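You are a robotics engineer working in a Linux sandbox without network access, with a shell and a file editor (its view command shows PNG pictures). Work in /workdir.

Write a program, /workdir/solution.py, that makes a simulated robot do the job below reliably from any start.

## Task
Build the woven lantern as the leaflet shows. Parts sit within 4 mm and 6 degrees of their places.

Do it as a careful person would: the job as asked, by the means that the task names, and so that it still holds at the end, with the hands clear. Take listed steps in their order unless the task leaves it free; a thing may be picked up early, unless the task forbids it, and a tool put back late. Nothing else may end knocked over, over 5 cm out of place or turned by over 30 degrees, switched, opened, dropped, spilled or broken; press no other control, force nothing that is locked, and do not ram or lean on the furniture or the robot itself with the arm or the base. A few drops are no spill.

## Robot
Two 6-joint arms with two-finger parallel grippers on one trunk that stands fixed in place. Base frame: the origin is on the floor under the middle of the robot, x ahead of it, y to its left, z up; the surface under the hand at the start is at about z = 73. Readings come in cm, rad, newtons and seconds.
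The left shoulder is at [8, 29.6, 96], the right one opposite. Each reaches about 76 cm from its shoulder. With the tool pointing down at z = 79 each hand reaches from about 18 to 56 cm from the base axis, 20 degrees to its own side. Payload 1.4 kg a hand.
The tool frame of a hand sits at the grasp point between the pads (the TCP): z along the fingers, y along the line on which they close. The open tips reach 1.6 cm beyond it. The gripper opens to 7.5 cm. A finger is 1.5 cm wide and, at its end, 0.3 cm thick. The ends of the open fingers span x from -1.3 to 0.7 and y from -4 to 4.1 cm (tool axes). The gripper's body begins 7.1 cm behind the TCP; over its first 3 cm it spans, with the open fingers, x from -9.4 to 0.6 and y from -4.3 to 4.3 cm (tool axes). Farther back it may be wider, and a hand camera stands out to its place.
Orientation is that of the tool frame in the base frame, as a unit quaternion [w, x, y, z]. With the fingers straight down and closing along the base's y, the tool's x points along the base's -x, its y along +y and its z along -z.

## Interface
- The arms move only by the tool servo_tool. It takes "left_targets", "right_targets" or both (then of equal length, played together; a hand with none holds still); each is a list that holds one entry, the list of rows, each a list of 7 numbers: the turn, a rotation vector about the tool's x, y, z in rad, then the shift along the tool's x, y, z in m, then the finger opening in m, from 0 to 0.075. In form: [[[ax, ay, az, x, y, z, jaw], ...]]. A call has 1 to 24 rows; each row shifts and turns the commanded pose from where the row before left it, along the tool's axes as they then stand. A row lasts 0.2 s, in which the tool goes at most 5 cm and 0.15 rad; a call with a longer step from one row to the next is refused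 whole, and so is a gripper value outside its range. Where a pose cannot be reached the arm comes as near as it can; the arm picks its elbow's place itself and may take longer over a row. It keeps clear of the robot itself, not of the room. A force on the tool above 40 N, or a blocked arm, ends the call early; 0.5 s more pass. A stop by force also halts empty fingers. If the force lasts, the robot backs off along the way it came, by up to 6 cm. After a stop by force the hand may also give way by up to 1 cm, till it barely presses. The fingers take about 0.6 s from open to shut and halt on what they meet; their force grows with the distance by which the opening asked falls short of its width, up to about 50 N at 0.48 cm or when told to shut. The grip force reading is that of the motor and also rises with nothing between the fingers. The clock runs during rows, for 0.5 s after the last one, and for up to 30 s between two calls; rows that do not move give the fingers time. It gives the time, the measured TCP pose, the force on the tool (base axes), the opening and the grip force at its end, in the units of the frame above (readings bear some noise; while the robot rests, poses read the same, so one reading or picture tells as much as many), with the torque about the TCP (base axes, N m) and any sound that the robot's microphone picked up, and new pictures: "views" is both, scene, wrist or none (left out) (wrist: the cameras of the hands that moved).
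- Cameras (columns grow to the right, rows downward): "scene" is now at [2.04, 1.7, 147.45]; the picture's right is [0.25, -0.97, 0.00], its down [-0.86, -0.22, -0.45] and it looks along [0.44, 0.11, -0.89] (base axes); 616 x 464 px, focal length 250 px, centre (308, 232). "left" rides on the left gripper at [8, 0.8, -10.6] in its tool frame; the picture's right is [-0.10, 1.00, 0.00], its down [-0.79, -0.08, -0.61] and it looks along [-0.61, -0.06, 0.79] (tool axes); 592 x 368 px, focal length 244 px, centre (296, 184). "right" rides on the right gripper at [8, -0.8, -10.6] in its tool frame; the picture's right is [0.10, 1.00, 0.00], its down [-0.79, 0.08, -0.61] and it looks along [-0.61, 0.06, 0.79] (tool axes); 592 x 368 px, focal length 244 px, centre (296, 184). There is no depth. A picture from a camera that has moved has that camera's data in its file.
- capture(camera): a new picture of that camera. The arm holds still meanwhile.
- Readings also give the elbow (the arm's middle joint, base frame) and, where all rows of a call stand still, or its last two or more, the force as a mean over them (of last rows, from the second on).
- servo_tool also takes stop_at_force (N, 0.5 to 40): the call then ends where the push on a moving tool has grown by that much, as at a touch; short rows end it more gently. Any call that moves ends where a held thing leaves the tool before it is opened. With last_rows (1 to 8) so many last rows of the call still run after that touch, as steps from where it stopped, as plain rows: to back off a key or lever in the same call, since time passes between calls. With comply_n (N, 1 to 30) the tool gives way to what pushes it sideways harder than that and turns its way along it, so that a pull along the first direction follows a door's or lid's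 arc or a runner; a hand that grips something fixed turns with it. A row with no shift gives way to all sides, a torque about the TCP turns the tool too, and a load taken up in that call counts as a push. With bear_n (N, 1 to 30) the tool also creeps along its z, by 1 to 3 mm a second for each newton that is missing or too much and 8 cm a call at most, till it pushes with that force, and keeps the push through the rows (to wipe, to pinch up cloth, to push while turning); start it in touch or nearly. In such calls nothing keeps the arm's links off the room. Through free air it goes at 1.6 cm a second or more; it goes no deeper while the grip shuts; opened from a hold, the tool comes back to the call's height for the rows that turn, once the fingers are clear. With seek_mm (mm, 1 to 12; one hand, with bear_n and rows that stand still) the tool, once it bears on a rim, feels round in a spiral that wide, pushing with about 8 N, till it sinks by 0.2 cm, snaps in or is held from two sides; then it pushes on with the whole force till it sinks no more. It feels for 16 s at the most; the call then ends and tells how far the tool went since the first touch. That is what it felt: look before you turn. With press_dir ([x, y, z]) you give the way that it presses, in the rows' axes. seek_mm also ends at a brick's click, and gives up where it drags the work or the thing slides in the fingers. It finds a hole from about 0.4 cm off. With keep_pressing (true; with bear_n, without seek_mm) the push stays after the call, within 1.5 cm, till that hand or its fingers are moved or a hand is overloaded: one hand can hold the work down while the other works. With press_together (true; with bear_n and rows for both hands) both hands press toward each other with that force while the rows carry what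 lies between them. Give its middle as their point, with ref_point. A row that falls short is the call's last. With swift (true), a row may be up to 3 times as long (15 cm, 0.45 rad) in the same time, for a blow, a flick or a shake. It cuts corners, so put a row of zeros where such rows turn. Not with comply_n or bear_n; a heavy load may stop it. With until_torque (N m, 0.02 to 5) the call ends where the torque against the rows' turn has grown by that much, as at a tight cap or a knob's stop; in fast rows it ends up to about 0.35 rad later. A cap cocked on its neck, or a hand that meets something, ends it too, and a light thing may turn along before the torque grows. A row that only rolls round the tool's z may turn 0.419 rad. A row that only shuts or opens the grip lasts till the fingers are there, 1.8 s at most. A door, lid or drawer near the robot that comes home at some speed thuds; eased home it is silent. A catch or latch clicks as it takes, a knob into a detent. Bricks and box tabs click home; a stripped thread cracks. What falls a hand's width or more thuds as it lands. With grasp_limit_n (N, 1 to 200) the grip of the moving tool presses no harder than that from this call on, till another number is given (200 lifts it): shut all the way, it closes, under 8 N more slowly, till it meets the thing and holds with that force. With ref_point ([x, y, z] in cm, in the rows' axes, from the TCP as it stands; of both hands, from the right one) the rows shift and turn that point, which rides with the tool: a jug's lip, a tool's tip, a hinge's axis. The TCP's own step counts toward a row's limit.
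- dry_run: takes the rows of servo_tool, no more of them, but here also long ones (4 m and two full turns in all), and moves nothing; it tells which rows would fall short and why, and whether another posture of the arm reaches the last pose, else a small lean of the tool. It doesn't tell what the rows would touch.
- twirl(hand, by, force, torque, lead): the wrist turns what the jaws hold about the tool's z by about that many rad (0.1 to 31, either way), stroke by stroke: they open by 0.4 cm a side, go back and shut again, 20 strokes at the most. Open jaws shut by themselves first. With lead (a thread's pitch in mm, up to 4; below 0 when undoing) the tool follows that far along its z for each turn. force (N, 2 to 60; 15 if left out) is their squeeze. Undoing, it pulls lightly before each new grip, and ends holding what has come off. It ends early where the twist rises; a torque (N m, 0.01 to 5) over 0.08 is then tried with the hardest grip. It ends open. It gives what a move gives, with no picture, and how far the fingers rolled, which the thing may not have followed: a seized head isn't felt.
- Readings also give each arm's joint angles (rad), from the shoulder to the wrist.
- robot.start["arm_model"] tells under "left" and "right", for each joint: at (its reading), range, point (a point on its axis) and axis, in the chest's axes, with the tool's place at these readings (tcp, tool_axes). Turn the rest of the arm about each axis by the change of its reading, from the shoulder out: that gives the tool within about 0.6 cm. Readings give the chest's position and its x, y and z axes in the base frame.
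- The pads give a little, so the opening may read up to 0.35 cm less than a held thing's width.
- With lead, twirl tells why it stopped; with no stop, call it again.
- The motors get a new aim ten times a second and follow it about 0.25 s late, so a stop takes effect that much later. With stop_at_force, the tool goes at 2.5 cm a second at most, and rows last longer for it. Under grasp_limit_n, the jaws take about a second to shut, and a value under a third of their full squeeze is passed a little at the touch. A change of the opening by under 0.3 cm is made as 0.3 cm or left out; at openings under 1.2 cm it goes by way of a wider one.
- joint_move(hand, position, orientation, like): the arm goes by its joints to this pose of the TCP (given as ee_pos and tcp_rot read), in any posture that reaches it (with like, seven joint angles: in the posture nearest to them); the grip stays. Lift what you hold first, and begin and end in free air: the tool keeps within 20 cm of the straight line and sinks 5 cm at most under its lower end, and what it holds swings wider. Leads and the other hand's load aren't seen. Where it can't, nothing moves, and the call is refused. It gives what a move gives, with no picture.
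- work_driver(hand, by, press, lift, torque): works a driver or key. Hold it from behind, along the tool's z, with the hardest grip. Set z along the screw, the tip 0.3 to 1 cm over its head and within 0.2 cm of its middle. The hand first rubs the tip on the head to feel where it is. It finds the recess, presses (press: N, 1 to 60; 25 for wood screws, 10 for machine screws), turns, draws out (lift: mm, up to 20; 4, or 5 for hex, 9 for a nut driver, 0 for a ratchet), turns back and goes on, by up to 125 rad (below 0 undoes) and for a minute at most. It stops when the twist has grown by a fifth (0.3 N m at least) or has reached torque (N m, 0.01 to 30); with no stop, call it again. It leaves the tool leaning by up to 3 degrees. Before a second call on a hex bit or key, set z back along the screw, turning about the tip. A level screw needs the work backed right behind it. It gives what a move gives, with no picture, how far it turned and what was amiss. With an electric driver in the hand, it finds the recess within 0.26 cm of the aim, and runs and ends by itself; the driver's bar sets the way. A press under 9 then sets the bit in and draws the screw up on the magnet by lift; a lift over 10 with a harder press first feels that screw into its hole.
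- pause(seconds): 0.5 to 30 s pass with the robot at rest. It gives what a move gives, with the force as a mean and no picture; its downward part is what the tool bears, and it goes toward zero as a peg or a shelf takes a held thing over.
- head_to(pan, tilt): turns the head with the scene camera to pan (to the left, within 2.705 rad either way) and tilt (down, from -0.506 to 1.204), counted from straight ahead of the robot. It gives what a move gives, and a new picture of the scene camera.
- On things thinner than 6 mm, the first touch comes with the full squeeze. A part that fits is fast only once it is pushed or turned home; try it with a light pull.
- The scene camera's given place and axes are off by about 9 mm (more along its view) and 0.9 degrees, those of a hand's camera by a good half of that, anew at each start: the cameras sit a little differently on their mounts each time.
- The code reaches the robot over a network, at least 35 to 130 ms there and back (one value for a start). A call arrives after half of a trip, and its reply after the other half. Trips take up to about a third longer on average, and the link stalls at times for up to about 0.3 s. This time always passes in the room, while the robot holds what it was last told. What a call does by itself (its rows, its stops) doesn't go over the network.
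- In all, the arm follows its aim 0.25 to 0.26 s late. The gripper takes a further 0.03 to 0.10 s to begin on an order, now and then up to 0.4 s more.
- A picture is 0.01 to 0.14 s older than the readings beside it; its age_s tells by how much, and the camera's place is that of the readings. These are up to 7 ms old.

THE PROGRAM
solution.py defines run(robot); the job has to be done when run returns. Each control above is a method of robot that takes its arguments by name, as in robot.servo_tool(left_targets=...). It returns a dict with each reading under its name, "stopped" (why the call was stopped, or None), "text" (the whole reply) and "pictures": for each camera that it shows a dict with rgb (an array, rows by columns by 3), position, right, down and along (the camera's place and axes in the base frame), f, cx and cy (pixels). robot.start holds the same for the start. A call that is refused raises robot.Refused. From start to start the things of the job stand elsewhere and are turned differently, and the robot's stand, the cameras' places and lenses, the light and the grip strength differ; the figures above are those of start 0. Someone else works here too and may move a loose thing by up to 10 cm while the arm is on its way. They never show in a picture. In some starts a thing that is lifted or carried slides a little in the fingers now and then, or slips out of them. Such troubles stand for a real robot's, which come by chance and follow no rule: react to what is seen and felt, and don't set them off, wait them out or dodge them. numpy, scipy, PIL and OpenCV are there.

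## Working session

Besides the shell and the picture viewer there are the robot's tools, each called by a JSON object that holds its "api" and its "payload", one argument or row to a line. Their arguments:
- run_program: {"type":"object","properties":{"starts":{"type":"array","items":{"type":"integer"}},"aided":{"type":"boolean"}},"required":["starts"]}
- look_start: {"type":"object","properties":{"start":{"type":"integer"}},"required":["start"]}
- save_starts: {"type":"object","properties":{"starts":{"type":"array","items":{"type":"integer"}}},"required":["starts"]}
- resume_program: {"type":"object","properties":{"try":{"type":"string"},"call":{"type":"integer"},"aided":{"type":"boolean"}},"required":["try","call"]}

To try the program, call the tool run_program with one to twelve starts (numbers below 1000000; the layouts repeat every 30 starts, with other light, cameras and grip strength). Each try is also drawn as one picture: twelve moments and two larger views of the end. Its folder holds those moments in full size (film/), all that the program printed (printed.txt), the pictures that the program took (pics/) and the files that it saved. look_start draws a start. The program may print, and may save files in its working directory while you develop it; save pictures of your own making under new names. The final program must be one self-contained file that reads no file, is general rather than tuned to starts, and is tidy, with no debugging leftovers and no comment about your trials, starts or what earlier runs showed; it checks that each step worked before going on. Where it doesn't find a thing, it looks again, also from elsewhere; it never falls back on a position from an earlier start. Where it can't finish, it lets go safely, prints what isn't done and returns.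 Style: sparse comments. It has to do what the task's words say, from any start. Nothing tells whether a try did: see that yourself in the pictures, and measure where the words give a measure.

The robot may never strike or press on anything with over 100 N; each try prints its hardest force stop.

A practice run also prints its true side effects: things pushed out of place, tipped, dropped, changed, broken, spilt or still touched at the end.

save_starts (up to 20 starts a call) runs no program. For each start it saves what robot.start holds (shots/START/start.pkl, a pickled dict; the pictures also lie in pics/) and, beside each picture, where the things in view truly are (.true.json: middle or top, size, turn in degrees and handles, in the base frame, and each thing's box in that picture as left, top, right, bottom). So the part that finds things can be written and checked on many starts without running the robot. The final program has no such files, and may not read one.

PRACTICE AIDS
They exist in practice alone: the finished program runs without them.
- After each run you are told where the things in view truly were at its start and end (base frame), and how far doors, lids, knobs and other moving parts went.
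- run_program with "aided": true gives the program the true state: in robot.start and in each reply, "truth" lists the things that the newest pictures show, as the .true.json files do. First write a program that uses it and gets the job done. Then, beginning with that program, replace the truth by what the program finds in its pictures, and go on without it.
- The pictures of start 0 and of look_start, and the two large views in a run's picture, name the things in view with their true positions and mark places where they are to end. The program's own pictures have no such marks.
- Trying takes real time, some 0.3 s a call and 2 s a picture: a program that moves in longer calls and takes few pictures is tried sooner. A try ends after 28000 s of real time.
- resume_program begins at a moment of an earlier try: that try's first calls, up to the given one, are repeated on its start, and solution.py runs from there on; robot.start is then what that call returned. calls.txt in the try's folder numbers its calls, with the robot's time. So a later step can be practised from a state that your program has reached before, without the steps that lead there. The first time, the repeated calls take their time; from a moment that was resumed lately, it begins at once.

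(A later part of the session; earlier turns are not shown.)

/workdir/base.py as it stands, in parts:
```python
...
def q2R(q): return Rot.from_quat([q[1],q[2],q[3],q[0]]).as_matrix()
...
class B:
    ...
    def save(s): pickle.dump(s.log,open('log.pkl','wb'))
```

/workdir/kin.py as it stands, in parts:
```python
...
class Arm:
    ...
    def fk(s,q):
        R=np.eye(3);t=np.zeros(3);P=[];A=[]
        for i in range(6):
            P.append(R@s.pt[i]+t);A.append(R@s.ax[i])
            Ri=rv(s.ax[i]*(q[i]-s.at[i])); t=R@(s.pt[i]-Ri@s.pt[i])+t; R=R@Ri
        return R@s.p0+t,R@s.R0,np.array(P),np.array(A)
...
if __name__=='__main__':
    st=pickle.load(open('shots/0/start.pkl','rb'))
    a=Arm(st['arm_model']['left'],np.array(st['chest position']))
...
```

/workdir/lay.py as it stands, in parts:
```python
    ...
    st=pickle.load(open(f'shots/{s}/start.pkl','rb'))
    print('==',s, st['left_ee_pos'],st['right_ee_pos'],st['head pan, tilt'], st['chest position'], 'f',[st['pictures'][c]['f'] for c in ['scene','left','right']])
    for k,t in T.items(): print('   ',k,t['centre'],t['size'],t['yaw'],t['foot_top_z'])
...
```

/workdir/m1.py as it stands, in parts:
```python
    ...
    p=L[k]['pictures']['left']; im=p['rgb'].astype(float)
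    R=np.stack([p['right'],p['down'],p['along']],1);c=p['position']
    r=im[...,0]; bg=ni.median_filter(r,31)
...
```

```bash
cd /workdir; ls -d runs/*; d=$(ls -d runs/* | tail -1); cat $d/out.txt | sed 's/gap.*None//' | cut -c1-200 | sed -n '1,16p;40,100p'
```

```text
runs/002_start1
runs/004_start0
runs/005_start0
runs/006_start5
runs/006_start7
1 right [ 27. -35. 100.] err [ 0.09 -0.16 -0.06] [-0.34 -0.11 -0.23] F [-0.2, 0.5, -0.4]  []
2 left [ 30.  25. 100.] err [ 0.12  0.06 -0.02] [ 0.23 -0.11  0.23] F [1.0, 0.1, -0.6]  []
3 left [38.11 17.3  94.91] err [-0.03  0.15  0.07] [ 0.23  0.   -0.34] F [-1.6, 0.8, -1.6]  []
4 left [30.13 21.4  94.85] err [-0.06  0.04 -0.05] [0.32 0.2  0.52] F [1.3, -0.8, 0.7]  []
5 left [31.33 13.64 93.32] err [-0.03 -0.06  0.06] [-0.05 -0.12 -0.36] F [-0.4, 1.3, -0.4]  []
6 left [38.15 21.17 94.55] err [ 0.07 -0.06  0.06] [ 0.11 -0.1   0.42] F [0.4, -1.0, 0.1]  []
7 left [38.15 13.43 94.55] err [-0.   -0.04 -0.03] [-0.22 -0.15 -0.32] F [-1.2, 0.9, -0.5]  []
8 left [41.4  20.59 94.91] err [ 0.01 -0.03 -0.09] [0.08 0.08 0.65] F [0.5, -0.5, 0.4]  []
9 left [38.11 12.02 94.21] err [ 0.04 -0.06  0.04] [ 0.06 -0.08 -0.24] F [0.8, -1.0, 0.3]  []
10 left [37.77 22.83 95.12] err [-0.08 -0.06  0.03] [0.52 0.06 0.45] F [-0.5, -0.6, 0.1]  []
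11 left [24.1  23.6  95.03] err [ 0.   -0.15  0.1 ] [-0.2   0.64  0.25] F [1.2, 0.1, 0.8]  []
12 left [39.2   7.97 92.82] err [-1.19  1.56  0.12] [-1.89 -2.07 -5.02] F [-0.9, 2.1, 0.3]  ['left hand out of reach, approached as far as the arm can: row 9 (row 9: joint 4 at its end (1 is at the sh
13 left [38.62 17.3  87.1 ] err [-0.13 -0.05 -0.06] [0.43 0.24 0.38] F [0.8, -0.9, -0.5]  []
14 left [38.88 15.18 85.99] err [-0.05 -0.14  0.03] [-0.01  0.2  -0.12] F [-1.4, 0.6, -0.8]  []
15 left [40.89 14.4  93.97] err [ 0.02 -0.07  0.03] [ 0.25  0.06 -0.14] F [-1.8, -0.1, 0.4]  []
16 left [35.71 20.3  92.3 ] err [-0.12  0.01  0.02] [0.37 0.3  0.82] F [2.1, -0.4, -0.2]  []
40 left [35.81 18.3  92.3 ] err [ 0.   -0.09 -0.01] [ 0.12 -0.14  0.57] F [-0.9, 0.3, 0.0]  []
41 left [35.91 18.3  92.3 ] err [-0.06 -0.11  0.03] [ 0.12 -0.14  0.57] F [-0.9, 0.2, 0.5]  []
42 left [36.01 18.3  92.3 ] err [ 0.05 -0.07  0.01] [ 0.11 -0.25  0.57] F [-0.9, 0.4, -1.0]  []
43 left [36.11 18.3  92.3 ] err [ 0.03 -0.09  0.03] [ 0.11 -0.25  0.57] F [-1.8, 0.3, -0.2]  []
44 left [36.21 18.3  92.3 ] err [-0.02 -0.07 -0.01] [ 0.11 -0.25  0.57] F [-2.1, 0.6, -0.3]  []
45 left [36.31 18.3  92.3 ] err [ 0.02 -0.07  0.01] [-0.01 -0.36  0.56] F [-1.7, 0.7, -0.4]  []
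46 left [36.21 18.3  92.3 ] err [ 0.13 -0.07  0.02] [-0.01 -0.36  0.56] F [-1.2, 0.6, -0.8]  []
47 left [36.11 18.3  92.3 ] err [ 0.19 -0.06  0.01] [ 0.11 -0.25  0.57] F [0.7, -0.5, 0.5]  []
48 left [36.01 18.3  92.3 ] err [ 0.11 -0.05  0.  ] [ 0.01 -0.13  0.56] F [1.2, -0.5, 0.5]  []
49 left [35.91 18.3  92.3 ] err [ 0.12 -0.06 -0.07] [ 0.03 -0.02  0.45] F [0.8, -0.1, 1.1]  []
50 left [35.81 18.3  92.3 ] err [ 0.01 -0.02 -0.09] [0.15 0.09 0.46] F [1.4, -1.0, 0.2]  []
51 left [35.71 18.3  92.3 ] err [ 0.   -0.01 -0.05] [0.16 0.09 0.34] F [1.3, -1.5, -0.2]  []
52 left [35.61 18.3  92.3 ] err [ 0.1  -0.01 -0.05] [0.16 0.09 0.34] F [1.2, -0.5, 0.1]  []
53 left [35.51 18.3  92.3 ] err [ 0.01 -0.02 -0.05] [0.3  0.19 0.24] F [0.7, -0.4, -0.5]  []
54 left [35.51 18.4  92.3 ] err [ 0.  -0.1  0. ] [0.17 0.09 0.23] F [1.4, -0.5, 0.5]  []
55 left [35.51 18.5  92.3 ] err [-0.05 -0.1  -0.05] [0.28 0.19 0.47] F [0.3, -0.3, 0.0]  []
56 left [35.51 18.6  92.3 ] err [-0.05 -0.03 -0.09] [0.28 0.31 0.58] F [1.0, -1.0, 1.0]  []
57 left [35.51 18.7  92.3 ] err [-0.04 -0.11 -0.04] [0.27 0.19 0.58] F [1.2, -0.6, 0.8]  []
58 left [35.51 18.8  92.3 ] err [-0.13 -0.06 -0.08] [0.27 0.19 0.58] F [1.5, -0.5, 0.2]  []
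59 left [35.51 18.9  92.3 ] err [-0.12 -0.12 -0.03] [0.27 0.19 0.58] F [0.9, -1.0, 0.4]  []
60 left [35.51 18.8  92.3 ] err [-0.13 -0.04 -0.05] [0.28 0.19 0.47] F [0.9, -0.2, 0.1]  []
61 left [35.51 18.7  92.3 ] err [-0.14 -0.01 -0.06] [0.29 0.19 0.35] F [-0.1, -0.5, -0.7]  []
62 left [35.51 18.6  92.3 ] err [-0.13 -0.01  0.01] [0.17 0.09 0.23] F [-1.0, 0.5, -0.3]  []
63 left [35.51 18.5  92.3 ] err [-0.11  0.02 -0.01] [0.18 0.08 0.11] F [-0.7, 0.3, -0.9]  []
64 left [35.51 18.4  92.3 ] err [-0.07  0.03  0.04] [ 0.18 -0.04 -0.01] F [-1.3, 1.2, -0.3]  []
65 left [35.51 18.3  92.3 ] err [-0.09 -0.    0.05] [ 0.07 -0.03 -0.02] F [-1.7, -0.7, 0.2]  []
66 left [35.51 18.2  92.3 ] err [-0.05 -0.02  0.09] [ 0.06 -0.14 -0.02] F [-1.3, 0.0, -0.4]  []
67 left [35.51 18.1  92.3 ] err [-0.07  0.03  0.07] [ 0.06 -0.14 -0.02] F [-0.5, 1.0, 0.3]  []
68 left [35.51 18.1  92.2 ] err [-0.08  0.05  0.08] [ 0.08  0.08 -0.02] F [-0.9, 0.3, 0.7]  []
69 left [35.51 18.1  92.1 ] err [-0.09  0.01  0.08] [ 0.08  0.08 -0.02] F [0.0, 0.7, 0.3]  []
70 left [35.51 18.1  92.  ] err [-0.1   0.03  0.07] [ 0.09  0.21 -0.01] F [-0.6, 0.3, 0.6]  []
71 left [35.51 18.1  91.9 ] err [-0.12  0.04  0.07] [ 0.09  0.21 -0.01] F [1.3, -0.7, 0.5]  []
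72 left [35.51 18.1  91.8 ] err [-0.13  0.04  0.16] [ 0.09  0.21 -0.01] F [0.3, 0.5, 0.2]  []
73 left [35.51 18.1  91.7 ] err [-0.13  0.06  0.06] [0.19 0.2  0.11] F [-0.7, 0.2, 0.9]  []
74 left [35.51 18.1  91.8 ] err [-0.13  0.01 -0.02] [ 0.09  0.21 -0.01] F [-0.5, 1.2, 0.3]  []
75 left [35.51 18.1  91.9 ] err [-0.09 -0.   -0.07] [ 0.08  0.08 -0.02] F [-1.1, 0.3, -0.4]  []
76 left [35.51 18.1  92.  ] err [ 0.01 -0.04  0.  ] [ 0.06 -0.03  0.1 ] F [-0.8, 0.1, -0.5]  []
77 left [35.51 18.1  92.1 ] err [-0.02 -0.01 -0.09] [ 0.06 -0.03  0.1 ] F [-0.1, -0.7, -2.0]  []
78 left [35.51 18.1  92.2 ] err [ 0.06 -0.05 -0.06] [ 0.06 -0.03  0.1 ] F [-1.3, 0.4, -1.0]  []
79 left [35.51 18.1  92.3 ] err [ 0.05 -0.05 -0.13] [ 0.06 -0.03  0.1 ] F [-0.5, -0.2, -0.3]  []
80 left [35.51 18.1  92.4 ] err [-0.01 -0.04 -0.15] [0.07 0.09 0.1 ] F [0.7, 1.1, -1.4]  []
81 left [35.51 18.1  92.5 ] err [ 0.01 -0.04 -0.17] [0.07 0.09 0.1 ] F [0.0, -0.5, -1.4]  []
82 left [35.51 18.1  92.5 ] err [ 0.01 -0.04 -0.16] [ 0.06 -0.03  0.1 ] F [1.5, 0.0, -0.5]  []
83 left [35.51 18.1  92.5 ] err [ 0.02 -0.05 -0.16] [ 0.06 -0.03  0.1 ] F [-0.6, 0.1, -0.1]  []
84 left [ 32.  14. 100.] err [-0.04 -0.16 -0.25] [-0.1   0.24 -0.12] F [-0.7, -0.9, -1.4]  []
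85 right [ 28.  -8. 103.] err [-0.05 -0.23 -0.05] [-0.62  0.17 -0.54] F [-0.9, -0.3, -0.1]  []
86 right [ 34. -10. 108.] err [ 0.03 -0.07 -0.01] [-0.28 -0.28 -0.51] F [-0.4, -0.8, -0.9]  []
87 left [ 32.  14. 102.] err [ 0.07 -0.13 -0.04] [ 0.31 -0.08  0.84] F [0.2, 0.0, -0.2]  []
88 right [ 34. -12. 108.] err [ 0.08  0.01 -0.02] [-0.28 -0.36 -0.37] F [-1.4, 1.5, -0.5]  []
89 left [ 32.  14. 102.] err [ 0.05 -0.18 -0.03] [-0.03  0.46  0.06] F [-0.4, -0.5, -1.3]  []
90 right [ 34. -12. 108.] err [0.09 0.   0.  ] [-0.28 -0.36 -0.37] F [-0.8, 0.4, -0.4]  []
```

```bash
cd /workdir; d=runs/006_start7/pics; ls $d/*.png | tail -7; python3 - <<'E'
import pickle
from PIL import Image
L=pickle.load(open('runs/006_start7/log.pkl','rb'))
W=Image.new('RGB',(888*2,552*2))
for i,k in enumerate([85,86,88,90]):
    W.paste(Image.fromarray(L[k]['pictures']['right']['rgb']).rotate(180).resize((888,552),Image.LANCZOS),((i%2)*888,(i//2)*552))
W.save('pics/a.png')
E
```

```text
runs/006_start7/pics/045_left.png
runs/006_start7/pics/048_left.png
runs/006_start7/pics/101_right.png
runs/006_start7/pics/101_scene.png
runs/006_start7/pics/102_right.png
runs/006_start7/pics/104_right.png
runs/006_start7/pics/107_right.png
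```

View /workdir/pics/a.png

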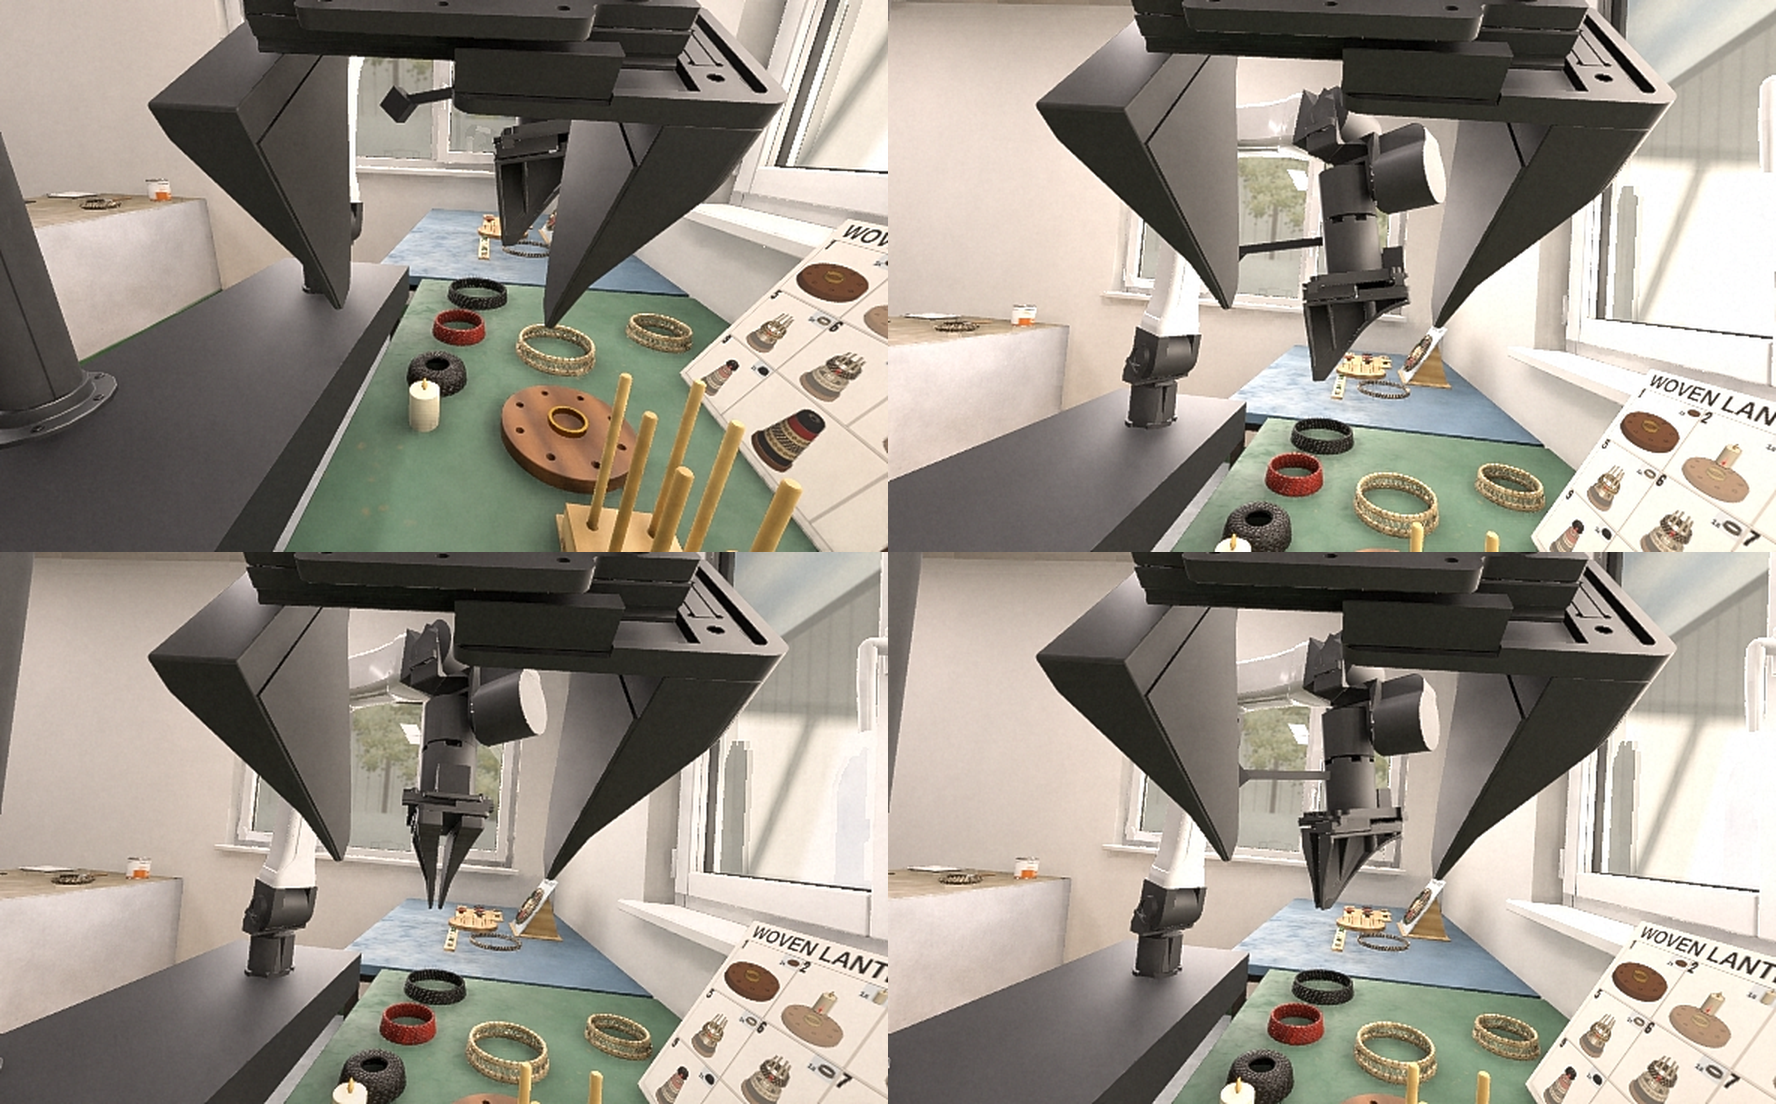

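```bash
cd /workdir; python3 - <<'E'
import pickle,numpy as np,cv2
from base import q2R
L=pickle.load(open('runs/006_start7/log.pkl','rb'))
outs=[]
for k,ax in [(85,0),(86,0),(88,1)]:
    r=L[k];p=r['pictures']['right'];R=np.stack([p['right'],p['down'],p['along']],1);c=p['position']
    Rt=q2R(r['left_tcp_rot']);pt=np.array(r['left_ee_pos'])
    S=22; a,z=np.meshgrid(np.arange(-14*S,13*S)/S,np.arange(-28*S,4*S)/S)
    P=np.zeros(a.shape+(3,));P[...,ax]=a;P[...,2]=z
    if ax==1: P[...,0]=-2
    q=(P@Rt.T+pt-c)@R; U=(q[...,:2]/q[...,2:]*p['f']+[p['cx'],p['cy']]).astype(np.float32)
    o=cv2.remap(p['rgb'],U[...,0],U[...,1],cv2.INTER_CUBIC); o=(255*(o/255.)**0.55).astype(np.uint8)
    for g in range(-14,13,2): cv2.line(o,((g+14)*S,0),((g+14)*S,32*S),(255,0,0) if g==0 else (0,120,255),1); cv2.putText(o,str(g),((g+14)*S+2,12),0,0.4,(255,0,0))
    for g in range(-28,4,2): cv2.line(o,(0,(g+28)*S),(27*S,(g+28)*S),(255,0,0) if g==0 else (0,120,255),1); cv2.putText(o,str(g),(2,(g+28)*S-2),0,0.4,(255,0,0))
    outs.append(o); print((Rt.T@(c-pt)).round(1))
cv2.imwrite('pics/a.png',np.hstack(outs)[...,::-1])
E
```

```text
[  2.1 -34.7  -7.8]
[ -4.  -37.2  -7.1]
[-39.3  -4.8   0.9]
```

View /workdir/pics/a.png

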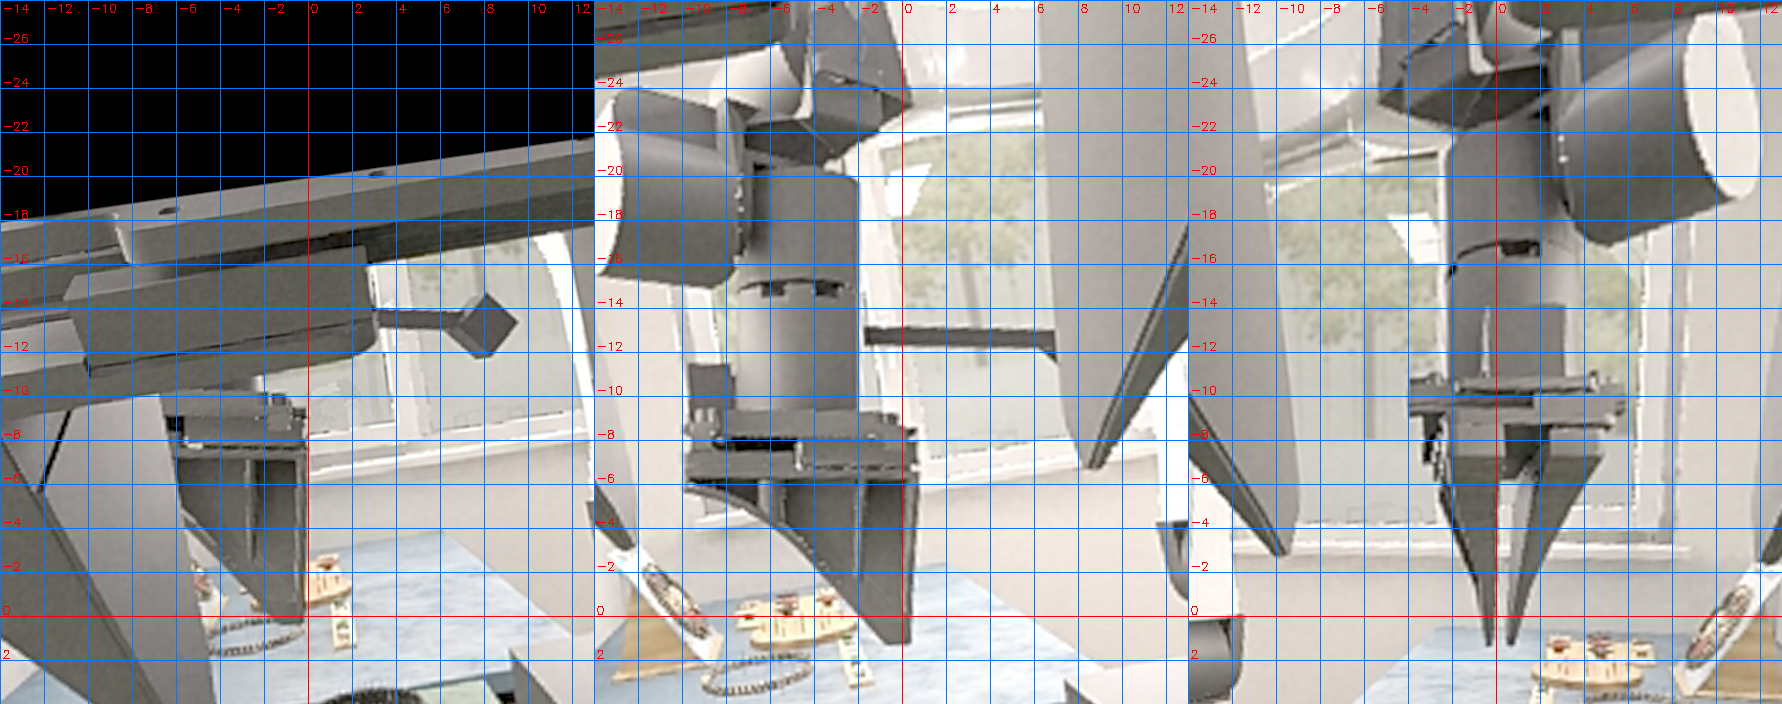

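```bash
cd /workdir
cat > vis.py <<'E'
import numpy as np,cv2
from scipy import ndimage as ni
from scipy.spatial.transform import Rotation as Rot
def rot(v): return cv2.Rodrigues(np.asarray(v,float))[0]
def logm(R): return Rot.from_matrix(R).as_rotvec()
class Cam:
    def __init__(s,R,c,p): s.R,s.c,s.p=R,np.asarray(c,float),p; s.f=p['f']; s.o=np.array([p['cx']-.5,p['cy']-.5])
    def px(s,P):
        q=(P-s.c)@s.R; return s.o+s.f*q[...,:2]/np.maximum(q[...,2:],1e-3)
    def moved(s,v,about): 
        D=rot(v[:3]); return Cam(D@s.R,about+D@(s.c-about)+v[3:],s.p)
def cam_of(p): return Cam(Rot.from_matrix(np.stack([p['right'],p['down'],p['along']],1)).as_matrix(),p['position'],p)
def sample(im,u): return ni.map_coordinates(im,[u[...,1],u[...,0]],order=1,mode='constant',cval=np.nan)
def circle(c,r,n,a0=0):
    a=a0+np.arange(n)*2*np.pi/n; d=np.c_[np.cos(a),np.sin(a),0*a]; return np.asarray(c)+r*d,d
def edges(im,cam,P,D,reach):
    u=cam.px(P); T=np.c_[-D[:,1],D[:,0],0*D[:,0]]; t=cam.px(P+0.01*T)-u; n=np.c_[t[:,1],-t[:,0]]; n/=np.linalg.norm(n,axis=1)[:,None]
    n*=np.sign(np.sum(n*(cam.px(P+0.01*D)-u),1))[:,None]
    s=np.arange(-reach-1,reach+1.01,0.25); v=sample(im,u[:,None]+s[:,None]*n[:,None])
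    g=np.nan_to_num(v[:,6:]-v[:,:-6]); k=np.clip(g.argmax(1),2,g.shape[1]-3); i=np.arange(len(P))
    w=np.stack([np.maximum(g[i,np.clip(k+j,0,g.shape[1]-1)]-0.5*g[i,k],0) for j in range(-6,7)],1)
    off=s[k+3]+0.25*(w@np.arange(-6,7))/(w.sum(1)+1e-9)
    return u+off[:,None]*n,n,g[i,k]
def fit_foot(pic,cam,F,yaw,top=75.2,RH=6.2,rh=0.49,dbg=None):
    im=pic['rgb'].astype(np.float32); red=im[...,0]; grn=(im[...,1]-im[...,0])
    C=np.array([F[0],F[1],top]); H,_=circle(C,RH,8,yaw)
    # coarse
    g=np.arange(-60,61)/5; X,Y=np.meshgrid(g,g); u=cam.px(np.stack([C[0]+X,C[1]+Y,top+0*X],-1))
    b=np.nan_to_num(np.clip(-sample(grn,u)/20,-1,1)).astype(np.float32); k=np.where(np.hypot(X,Y)<8,1,np.where(np.hypot(X,Y)<9,-1,0)).astype(np.float32)
    sc=cv2.filter2D(b,-1,k,borderType=cv2.BORDER_CONSTANT); j=np.unravel_index(sc.argmax(),sc.shape)
    cam=cam.moved(np.r_[0,0,0,-X[j],-Y[j],0],C)
    for it,reach in enumerate([8,5,3,2,2]):
        P,D=circle(C,8,96); near=(D@(cam.c-C))>8; P[near,2]=73
        sets=[(P,D,grn,20,reach,0.6)]
        if it: sets+=[(*circle(h,rh,16),red,30,min(reach,4),0.3) for h in H]
        A=[];r=[];Ps=[];U=[];N=[];W=[]
        for P,D,ch,thr,re,sg in sets:
            e,n,st=edges(ch,cam,P,D,re); ok=st>thr
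            Ps.append(P[ok]);U.append(e[ok]);N.append(n[ok]);W.append(np.full(ok.sum(),1/sg))
        Ps,U,N,W=map(np.concatenate,(Ps,U,N,W))
        for _ in range(4):
            res=np.sum((U-cam.px(Ps))*N,1); J=np.stack([np.sum((cam.moved(1e-4*e,C).px(Ps)-cam.px(Ps))*N,1)/1e-4 for e in np.eye(6)],1)
            w=W**2/(1+(res/(0.25*reach))**2)
            I=J.T@(J*w[:,None]); pr=np.diag([1e3]*3+[0.3]*3)*(100 if it==0 else 1)
            cam=cam.moved(np.linalg.solve(I+pr,J.T@(w*res)),C)
    return cam,I,res,Ps
E
cat > cal1.py <<'E'
import pickle,sys
from vis import *
np.set_printoptions(suppress=True,precision=2,linewidth=160)
for run in ['006_start5','006_start7']:
    L=pickle.load(open(f'runs/{run}/log.pkl','rb'))
    t=[t for t in L[0]['truth'] if 'foot' in t['name']][0]; F=np.array(t['centre']); yaw=np.radians(t['yaw']); out=[]
    for k,r in enumerate(L):
        if k and 'left' in r['pictures']:
            p=r['pictures']['left']; c0=cam_of(p); cam,I,res,Ps=fit_foot(p,c0,F,yaw)
            C=np.r_[F[:2],75.2]; D=cam.R@c0.R.T
            rad=np.hypot(*(Ps-C)[:,:2].T)
            print(k,np.degrees(logm(D)),cam.c-c0.c,'at foot',D@(C-c0.c)+cam.c-C,len(res),'%.2f'%np.median(abs(res)),'rim %.2f hole %.2f'%(np.median(res[rad>7.5]),np.median(res[rad<7.5])),np.degrees(np.sqrt(np.diag(np.linalg.inv(I))[:3])))
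            out.append((k,cam.R,cam.c,I))
    pickle.dump(out,open(f'runs/{run}/cams.pkl','wb'))
E
python3 cal1.py
```

```text
3 [-1.51 -3.29 -1.76] [-1.31  0.14 -0.51] at foot [ 0.37 -1.02  0.23] 219 0.11 rim -0.02 hole 0.05 [0.17 0.16 0.06]
4 [-0.88 -3.26 -2.06] [-0.87  0.23 -0.48] at foot [ 0.3  -0.97  0.91] 210 0.12 rim -0.15 hole 0.04 [0.11 0.11 0.07]
5 [-1.39 -2.52 -2.26] [-1.25 -0.4  -0.38] at foot [ 0.09 -1.86  0.41] 195 0.11 rim -0.11 hole 0.04 [0.1  0.1  0.07]
6 [-1.41 -3.43 -1.76] [-0.98  0.43 -0.58] at foot [ 0.4  -0.56  0.25] 209 0.12 rim -0.09 hole 0.08 [0.14 0.15 0.06]
7 [-1.55 -3.23 -2.23] [-1.22 -0.45 -0.31] at foot [ 0.8  -1.65  0.03] 202 0.11 rim -0.08 hole 0.04 [0.15 0.15 0.06]
8 [-1.69 -3.05 -1.77] [-0.59  0.46 -0.29] at foot [ 0.65 -0.43  0.05] 223 0.14 rim -0.10 hole 0.06 [0.17 0.18 0.05]
9 [-2.   -2.69 -1.58] [-1.4  -0.07 -0.79] at foot [ 0.11 -1.42 -0.4 ] 210 0.12 rim -0.10 hole 0.07 [0.15 0.15 0.05]
10 [-0.85 -3.82 -1.78] [-1.14  0.3  -0.66] at foot [ 0.54 -0.53  0.32] 216 0.14 rim -0.10 hole 0.09 [0.15 0.14 0.06]
11 [-0.59 -3.2  -1.96] [-0.71  0.31 -0.29] at foot [ 0.24 -0.94  1.45] 212 0.13 rim -0.23 hole 0.02 [0.1  0.1  0.08]
12 [-2.1  -2.36 -1.43] [-1.21 -0.51 -0.61] at foot [ 0.21 -1.79 -0.57] 204 0.12 rim -0.16 hole 0.05 [0.11 0.11 0.06]
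13 [-1.17 -3.19 -1.79] [-1.14 -0.   -0.66] at foot [-0.01 -0.83  0.08] 201 0.18 rim -0.17 hole 0.16 [0.09 0.09 0.05]
14 [-1.4  -2.75 -1.93] [-0.95 -0.42 -0.27] at foot [ 0.22 -1.27  0.1 ] 197 0.23 rim -0.25 hole 0.15 [0.08 0.08 0.05]
15 [-1.03 -3.28 -2.35] [-0.95 -0.8   0.19] at foot [ 1.14 -1.48  0.22] 219 0.12 rim -0.11 hole 0.02 [0.16 0.17 0.05]
17 [-1.32 -3.32 -2.05] [-1.19  0.15 -0.63] at foot [ 0.16 -1.01  0.38] 197 0.13 rim -0.12 hole 0.07 [0.12 0.12 0.05]
19 [-1.21 -3.17 -2.07] [-1.12  0.07 -0.61] at foot [ 0.16 -1.04  0.35] 204 0.13 rim -0.12 hole 0.09 [0.12 0.12 0.06]
21 [-1.19 -3.24 -1.88] [-1.08  0.12 -0.63] at foot [ 0.23 -0.93  0.35] 216 0.14 rim -0.13 hole 0.08 [0.12 0.11 0.06]
23 [-1.26 -3.26 -2.13] [-1.18  0.05 -0.59] at foot [ 0.14 -1.1   0.39] 203 0.14 rim -0.11 hole 0.12 [0.12 0.12 0.06]
25 [-1.28 -3.31 -2.16] [-1.16  0.03 -0.55] at foot [ 0.18 -1.15  0.46] 204 0.13 rim -0.12 hole 0.07 [0.12 0.12 0.06]
27 [-1.29 -3.18 -2.07] [-1.12  0.09 -0.66] at foot [ 0.16 -1.05  0.3 ] 199 0.13 rim -0.07 hole 0.09 [0.12 0.12 0.05]
29 [-1.22 -3.19 -1.93] [-1.13  0.13 -0.61] at foot [ 0.17 -0.95  0.35] 202 0.14 rim -0.14 hole 0.10 [0.12 0.12 0.06]
31 [-1.29 -3.27 -2.2 ] [-1.2   0.01 -0.64] at foot [ 0.11 -1.17  0.35] 201 0.13 rim -0.08 hole 0.08 [0.12 0.12 0.06]
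33 [-1.   -3.17 -2.14] [-1.16  0.05 -0.64] at foot [ 0.12 -1.    0.31] 200 0.13 rim -0.12 hole 0.06 [0.12 0.12 0.06]
35 [-1.41 -3.2  -2.02] [-1.12  0.16 -0.61] at foot [ 0.18 -1.03  0.37] 209 0.15 rim -0.11 hole 0.10 [0.12 0.11 0.06]
37 [-1.3  -3.23 -1.9 ] [-1.12  0.16 -0.64] at foot [ 0.19 -0.95  0.34] 205 0.15 rim -0.15 hole 0.11 [0.12 0.12 0.06]
39 [-1.18 -3.26 -2.13] [-1.16  0.03 -0.59] at foot [ 0.15 -1.09  0.39] 204 0.13 rim -0.12 hole 0.11 [0.12 0.12 0.06]
3 [-1.71 -0.96  1.2 ] [-0.47  0.52  0.6 ] at foot [ 0.06 -0.15  0.83] 219 0.20 rim 0.01 hole -0.23 [0.19 0.18 0.06]
4 [-1.67 -0.5   0.77] [-0.67  0.5   0.42] at foot [-0.32  0.02  0.87] 200 0.16 rim -0.04 hole -0.19 [0.12 0.12 0.08]
5 [-1.54 -0.55  0.72] [-0.78  0.13  0.52] at foot [-0.62 -0.29  0.55] 189 0.18 rim -0.01 hole -0.22 [0.12 0.12 0.07]
6 [-1.84 -0.32  0.97] [-0.29  0.62  0.45] at foot [ 0.07 -0.17  0.87] 205 0.15 rim -0.03 hole -0.18 [0.16 0.16 0.06]
7 [-1.28 -0.92  1.13] [-0.44  0.05  0.73] at foot [-0.17 -0.42  0.67] 197 0.21 rim 0.06 hole -0.23 [0.17 0.17 0.06]
8 [-1.74  0.2   1.05] [0.1  0.61 0.37] at foot [ 0.21 -0.32  0.73] 224 0.15 rim 0.04 hole -0.15 [0.17 0.19 0.06]
9 [-1.67 -0.82  1.44] [-0.25  0.09  0.51] at foot [-0.   -0.49  0.46] 206 0.19 rim 0.04 hole -0.22 [0.17 0.17 0.06]
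10 [-1.64 -0.91  1.28] [-0.5   0.73  0.53] at foot [0.17 0.15 0.98] 216 0.15 rim -0.02 hole -0.17 [0.16 0.16 0.06]
11 [-1.89 -0.5   0.32] [-0.77  0.52  0.36] at foot [-0.49 -0.14  0.98] 196 0.19 rim -0.04 hole -0.22 [0.11 0.11 0.09]
12 [-1.49 -0.96  1.32] [-0.3  -0.22  0.6 ] at foot [-0.18 -0.65  0.42] 193 0.18 rim -0.03 hole -0.20 [0.13 0.13 0.06]
13 [-1.64 -0.76  1.01] [-0.58  0.48  0.5 ] at foot [-0.29  0.1   0.69] 202 0.14 rim -0.03 hole -0.09 [0.1  0.1  0.05]
14 [-1.46 -0.87  1.01] [-0.54  0.14  0.66] at foot [-0.39 -0.15  0.62] 194 0.16 rim -0.14 hole -0.08 [0.09 0.09 0.05]
15 [-0.7  -0.97  0.92] [-0.39 -0.22  0.82] at foot [-0.06 -0.54  0.74] 219 0.20 rim -0.02 hole -0.22 [0.18 0.19 0.06]
17 [-1.86 -0.61  0.78] [-0.62  0.52  0.49] at foot [-0.29 -0.11  0.77] 209 0.17 rim -0.03 hole -0.18 [0.13 0.13 0.06]
19 [-1.71 -0.61  0.88] [-0.61  0.47  0.49] at foot [-0.28 -0.07  0.75] 208 0.17 rim -0.02 hole -0.17 [0.13 0.13 0.06]
21 [-1.76 -0.56  0.97] [-0.53  0.56  0.5 ] at foot [-0.21  0.02  0.76] 207 0.17 rim 0.02 hole -0.20 [0.13 0.13 0.06]
23 [-1.8  -0.78  0.72] [-0.66  0.45  0.47] at foot [-0.26 -0.18  0.79] 207 0.16 rim -0.04 hole -0.18 [0.13 0.13 0.06]
25 [-1.77 -0.72  0.76] [-0.64  0.46  0.51] at foot [-0.27 -0.15  0.81] 209 0.16 rim -0.02 hole -0.19 [0.13 0.13 0.06]
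27 [-1.8  -0.63  0.8 ] [-0.6   0.48  0.46] at foot [-0.26 -0.12  0.74] 205 0.17 rim -0.00 hole -0.20 [0.13 0.13 0.06]
29 [-1.74 -0.74  1.18] [-0.61  0.52  0.48] at foot [-0.21  0.04  0.78] 208 0.15 rim -0.02 hole -0.18 [0.13 0.13 0.06]
31 [-1.79 -0.71  0.7 ] [-0.64  0.4   0.49] at foot [-0.28 -0.23  0.79] 208 0.17 rim -0.03 hole -0.17 [0.13 0.13 0.06]
33 [-1.69 -0.61  0.84] [-0.58  0.45  0.51] at foot [-0.25 -0.1   0.77] 208 0.17 rim -0.02 hole -0.17 [0.13 0.13 0.06]
35 [-1.92 -0.61  0.96] [-0.56  0.56  0.5 ] at foot [-0.22 -0.06  0.79] 207 0.16 rim -0.04 hole -0.18 [0.13 0.13 0.06]
37 [-1.84 -0.48  0.99] [-0.53  0.56  0.53] at foot [-0.25 -0.02  0.77] 205 0.17 rim -0.02 hole -0.18 [0.13 0.13 0.06]
39 [-1.7  -0.74  0.75] [-0.66  0.42  0.5 ] at foot [-0.28 -0.15  0.8 ] 207 0.17 rim -0.02 hole -0.19 [0.13 0.13 0.06]
```

```bash
cd /workdir; cat > cal2.py <<'E'
import pickle,sys
from vis import *
from kin import Arm
from base import q2R
from scipy.optimize import least_squares
np.set_printoptions(suppress=True,precision=2,linewidth=160)
for run in ['006_start5','006_start7']:
    L=pickle.load(open(f'runs/{run}/log.pkl','rb')); out=pickle.load(open(f'runs/{run}/cams.pkl','rb'))
    a=Arm(L[0]['arm_model']['left'],np.array(L[0]['chest position']))
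    t=[t for t in L[0]['truth'] if 'foot' in t['name']][0]; C=np.r_[t['centre'][:2],75.2]
    Q=[np.array(L[k]['left_joint angles'])[a.idx] for k,*_ in out]
    print('fk err',np.abs([a.fk(q)[0]-L[o[0]]['left_ee_pos'] for q,o in zip(Q,out)]).max(0), 'cam in tool',np.ptp([q2R(L[o[0]]['left_tcp_rot']).T@(L[o[0]]['pictures']['left']['position']-L[o[0]]['left_ee_pos']) for o in out],axis=0))
    def tau(q):
        p,R,P,A=a.fk(q); 
        M=[(P[2],1.2,2),(P[3],1.0,3),(P[4],0.5,4),(p+R@[-4.4,0,-11],0.9,6)]
        return np.array([sum(m*9.8*np.cross((x-P[j])/100,[0,0,-1])@A[j] for x,m,n in M if j<n) for j in range(6)])
    TA=[tau(q) for q in Q]
    def pred(x,i):
        k=out[i][0]; c0=cam_of(L[k]['pictures']['left']); p,R,P,A=a.fk(Q[i])
        dq=x[:6]+x[15:21]*TA[i]+x[21:27]*np.tanh(TA[i]/0.05)
        p2,R2,_,_=a.fk(Q[i]+dq); D=R2@R.T
        c=p2+D@(c0.c-p); Rc=D@c0.R
        c=c+Rc@x[9:12]; Rc=Rc@rot(x[6:9])
        Z=rot([0,0,x[14]]); return Z@Rc,C+Z@(c-C)+np.r_[x[12:14],x[27]]
    def err(x,i):
        Rc,c=pred(x,i); _,Rm,cm,I=out[i]; D=Rm@Rc.T
        return np.r_[logm(D),cm-C-D@(c-C)]
    for name,sag,gl in [('offsets',1e-6,1e-6),('+sag',0.005,1e-6),('+lash',0.005,0.005)]:
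        sg=np.r_[[0.03]*6,[0.01]*3,[0.5]*3,0.04,0.04,0.01,[sag]*6,[gl]*6,0.1]
        f=lambda x:np.r_[np.concatenate([err(x,i)/np.array([.003,.003,.002,.07,.07,.07]) for i in range(len(out))]),x/sg]
        s=least_squares(f,np.zeros(28),x_scale=sg,max_nfev=8); E=np.array([err(s.x,i) for i in range(len(out))]); E[:,:3]=np.degrees(E[:,:3])
        print(run,name,'rms',E[:13].std(0),'dq',np.degrees(s.x[:6]),'mount',np.degrees(s.x[6:9]),s.x[9:12],'foot',s.x[12:14],s.x[27].round(2),'sag',np.degrees(s.x[15:21]),'lash',np.degrees(s.x[21:27]))
    print(np.ptp(TA,axis=0),np.mean(TA,0))
E
python3 cal2.py
```

```text
fk err [0.07 0.06 0.06] cam in tool [0.07 0.14 0.09]
006_start5 offsets rms [0.2  0.22 0.25 0.08 0.1  0.26] dq [ 0.2  -1.07  1.71 -3.6  -0.7  -1.3 ] mount [-0.47 -0.12  0.21] [-0.34 -0.56 -0.71] foot [-0.42  0.12] -0.04 sag [ 0.  0. -0. -0.  0. -0.] lash [ 0. -0.  0. -0.  0. -0.]
006_start5 +sag rms [0.17 0.39 0.24 0.1  0.1  0.12] dq [ 0.34 -3.61  2.32 -3.34 -0.55 -1.13] mount [-0.31 -0.15  0.14] [-0.3  -0.61 -0.47] foot [-0.25  0.08] -0.26 sag [ 0.    0.17 -0.06  0.9   0.67 -0.  ] lash [-0. -0.  0. -0.  0. -0.]
006_start5 +lash rms [0.19 0.39 0.24 0.09 0.1  0.13] dq [ 0.37 -3.76  2.14 -3.08 -0.5  -1.13] mount [-0.38 -0.16  0.11] [-0.3  -0.71 -0.35] foot [-0.23  0.07] -0.21 sag [-0.    0.18 -0.05  1.18  0.23 -0.  ] lash [-0.   -0.1   0.06 -0.13  0.21 -0.  ]
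[ 0.   10.27  0.94  0.93  0.28  0.  ] [ 0.    9.32  6.24  0.39 -0.02  0.  ]
fk err [0.05 0.05 0.06] cam in tool [0.1  0.12 0.07]
006_start7 offsets rms [0.1  0.1  0.14 0.06 0.08 0.09] dq [-0.59 -0.31  1.28 -1.62 -1.08  0.39] mount [-0.54 -0.21 -0.33] [ 0.3   0.33 -1.07] foot [-0.08  0.03] -0.0 sag [-0.  0.  0.  0. -0. -0.] lash [ 0. -0.  0.  0. -0. -0.]
006_start7 +sag rms [0.1  0.1  0.13 0.05 0.07 0.07] dq [-0.55 -1.1   0.58 -1.29 -1.08  0.38] mount [-0.53 -0.21 -0.33] [ 0.33  0.18 -0.88] foot [-0.05  0.02] -0.03 sag [-0.    0.06  0.06  0.62  0.02 -0.  ] lash [-0. -0.  0.  0. -0. -0.]
006_start7 +lash rms [0.1  0.1  0.13 0.05 0.07 0.06] dq [-0.56 -1.03  0.49 -1.23 -1.1   0.33] mount [-0.54 -0.2  -0.32] [ 0.33  0.15 -0.86] foot [-0.06  0.02] -0.04 sag [ 0.    0.06  0.06  0.55  0.03 -0.  ] lash [ 0.   -0.03  0.01  0.07 -0.   -0.01]
[ 0.   10.65  1.02  0.98  0.27  0.  ] [ 0.    8.43  6.21  0.38 -0.03  0.  ]
```

```bash
cd /workdir; sed -i 's/return cam,I,res,Ps$/fit_foot.last=(Ps,U,N,W); return cam,I,res,Ps/' vis.py; cat > cal3.py <<'E'
import pickle,sys
from vis import *
from kin import Arm
from scipy.optimize import least_squares
np.set_printoptions(suppress=True,precision=3,linewidth=160)
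for run in ['006_start5','006_start7']:
    L=pickle.load(open(f'runs/{run}/log.pkl','rb'))
    a=Arm(L[0]['arm_model']['left'],np.array(L[0]['chest position']))
    t=[t for t in L[0]['truth'] if 'foot' in t['name']][0]; F=np.array(t['centre']); yaw=np.radians(t['yaw']); C=np.r_[F[:2],75.2]; D=[]
    for k,r in enumerate(L[:18]):
        if k and 'left' in r['pictures']:
            p=r['pictures']['left']; c0=cam_of(p); cam,I,res,Ps=fit_foot(p,c0,F,yaw); Ps,U,N,W=fit_foot.last
            ok=abs(res)<0.8; Ps,U,N=Ps[ok],U[ok],N[ok]
            rad=np.hypot(*(Ps-C)[:,:2].T); ang=np.arctan2(*(Ps-C)[:,1::-1].T); ah=np.round((ang-yaw)/(np.pi/4))*np.pi/4+yaw
            D.append((c0,np.array(r['left_joint angles'])[a.idx],Ps,U,N,rad<7.5,np.c_[np.cos(ah),np.sin(ah),0*ah]))
    def tau(q):
        p,R,P,A=a.fk(q); 
        M=[(P[2],1.2,2),(P[3],1.0,3),(P[4],0.5,4),(p+R@[-4.4,0,-11],0.9,6)]
        return np.array([sum(m*9.8*np.cross((x-P[j])/100,[0,0,-1])@A[j] for x,m,n in M if j<n) for j in range(6)])
    TA=[tau(d[1]) for d in D]; FK=[a.fk(d[1]) for d in D]; n=len(D)
    def f(x):
        o=[]
        for i,(c0,q,Ps,U,N,hole,dr) in enumerate(D):
            p,R,_,_=FK[i]; p2,R2,_,_=a.fk(q+x[:6]+x[15:21]*TA[i]+x[30+6*i:36+6*i]); Dm=R2@R.T
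            c=p2+Dm@(c0.c-p); Rc=Dm@c0.R; c=c+Rc@x[9:12]; Rc=Rc@rot(x[6:9])
            P=Ps+hole[:,None]*dr*x[21]; P[:,2]+=np.where(P[:,2]>74,x[22],0)
            P=C+(P-C)@rot([0,0,x[14]]).T+np.r_[x[12:14],0]
            v=(P-c)@Rc; v=v[:,:2]/v[:,2:]; v=v*(1+x[23]+x[24]*(v**2).sum(1,keepdims=True)); u=c0.o+c0.f*v+x[27:29]
            o.append((np.sum((U-u)*N,1)-np.where(hole,x[25],x[26]))/0.4)
        return np.r_[np.concatenate(o),x/sg]
    sg=np.r_[[0.03]*6,[0.01]*3,[0.5]*3,0.04,0.04,0.01,[0.005]*6,0.1,0.3,0.03,0.05,0.5,0.5,3,3,1,[0.002]*(6*n)]
    s=least_squares(f,np.zeros(len(sg)),x_scale=sg,max_nfev=6); x=s.x; sd=np.sqrt(np.diag(np.linalg.inv(s.jac.T@s.jac)))
    print(run,'rms',(s.fun[:-len(sg)]*0.4).std(),'dq',np.degrees(x[:6]),'mount',np.degrees(x[6:9]),x[9:12],'foot',x[12:14],'sag',np.degrees(x[15:21]))
    print('RH,top,f,k1,bias hole,rim,pp',x[21:29],sd[21:29],'lash',np.degrees(x[30:].reshape(-1,6).std(0)))
E
time python3 cal3.py
```

```text
006_start5 rms 0.17749054867074807 dq [ 0.316 -2.984  6.476 -4.324 -0.557 -0.87 ] mount [ 1.306 -0.087  0.148] [-0.299 -0.755  0.42 ] foot [ 0.23 -0.07] sag [-0.     0.089 -0.547  0.721  0.414 -0.   ]
RH,top,f,k1,bias hole,rim,pp [-0.057 -0.249 -0.013  0.028  0.032 -0.578  0.366 -6.541] [0.009 0.022 0.003 0.008 0.011 0.084 0.29  1.298] lash [0.118 0.118 0.108 0.078 0.104 0.166]
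006_start7 rms 0.1633257975600718 dq [-0.555 -0.774  1.691 -2.063 -1.081  0.43 ] mount [ 1.079 -0.25  -0.367] [ 0.32   0.189 -0.182] foot [ 0.012 -0.005] sag [-0.     0.021  0.026  0.193  0.012 -0.   ]
RH,top,f,k1,bias hole,rim,pp [-0.047 -0.25  -0.012  0.026 -0.219 -0.447 -0.248 -6.372] [0.01  0.029 0.003 0.01  0.011 0.09  0.253 1.535] lash [0.071 0.088 0.033 0.082 0.049 0.058]
real	0m6.773s
user	0m8.272s
sys	0m0.124s
```

```bash
cd /workdir
python3 - <<'E'
import pickle,numpy as np,cv2
from vis import *
L=pickle.load(open('runs/006_start7/log.pkl','rb'))
p=L[85]['pictures']['scene']; cam=cam_of(p)
outs=[]
for z in [74,82]:
    S=6; Y,X=np.meshgrid(np.arange(90*S,-90*S,-1)/S,np.arange(95*S,-5*S,-1)/S)
    U=cam.px(np.stack([X,Y,z+0*X],-1)).astype(np.float32); o=cv2.remap(p['rgb'],U[...,0],U[...,1],cv2.INTER_CUBIC)
    for g in range(-90,91,10): cv2.line(o,((90-g)*S,0),((90-g)*S,100*S),(0,120,255),1); cv2.putText(o,str(g),((90-g)*S+2,12),0,0.4,(255,0,0))
    for g in range(0,95,10): cv2.line(o,(0,(95-g)*S),(180*S,(95-g)*S),(0,120,255),1); cv2.putText(o,str(g),(2,(95-g)*S-2),0,0.4,(255,0,0))
    outs.append(o)
cv2.imwrite('pics/a.png',np.vstack(outs)[...,::-1])
# plate front top edge: intersect planes from scene & right cam
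def ray(cam,u,v): d=cam.R@np.r_[(np.array([u,v])-cam.o)/cam.f,1]; return d
c2=cam_of(L[85]['pictures']['right'])
for nm,(u,v) in dict(corner_top=(407,264),edge_top=(168,551),edge_bot=(258,551),corner_bot=(409,283),table_edge=(287,551),flange=(318,291)).items():
    d=ray(c2,591-u/1.5,367-v/1.5); print(nm,[(c2.c+d*(z-c2.c[2])/d[2]).round(1).tolist() for z in (73,78,82,86,89)])
s0=pickle.load(open('shots/0/start.pkl','rb')); c=cam_of(s0['pictures']['scene'])
for nm,(u,v) in dict(fl=(156,277),fr=(525,372),f=(300,298)).items():
    d=ray(c,u,v); print(nm,[(c.c+d*(z-c.c[2])/d[2]).round(1).tolist() for z in (78,82,86,89)])
E
```

```text
corner_top [[10.1, 95.2, 73.0], [12.8, 78.3, 78.0], [15.0, 64.7, 82.0], [17.1, 51.2, 86.0], [18.7, 41.0, 89.0]]
edge_top [[4.4, 0.9, 73.0], [8.0, -2.3, 78.0], [10.8, -4.8, 82.0], [13.6, -7.4, 86.0], [15.7, -9.2, 89.0]]
edge_bot [[12.1, 1.7, 73.0], [14.5, -1.6, 78.0], [16.5, -4.2, 82.0], [18.4, -6.8, 86.0], [19.8, -8.8, 89.0]]
corner_bot [[13.8, 76.4, 73.0], [16.0, 62.2, 78.0], [17.7, 50.9, 82.0], [19.4, 39.5, 86.0], [20.7, 31.0, 89.0]]
table_edge [[14.7, 2.0, 73.0], [16.7, -1.4, 78.0], [18.3, -4.0, 82.0], [19.9, -6.7, 86.0], [21.1, -8.7, 89.0]]
flange [[-8.0, 65.2, 73.0], [-2.6, 52.6, 78.0], [1.6, 42.6, 82.0], [5.9, 32.5, 86.0], [9.1, 25.0, 89.0]]
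fl [[11.2, 48.6, 78.0], [10.7, 45.9, 82.0], [10.2, 43.2, 86.0], [9.8, 41.1, 89.0]]
fr [[12.1, -50.1, 78.0], [11.6, -47.1, 82.0], [11.0, -44.1, 86.0], [10.5, -41.9, 89.0]]
f [[15.7, 7.3, 78.0], [14.9, 7.0, 82.0], [14.1, 6.7, 86.0], [13.5, 6.4, 89.0]]
```

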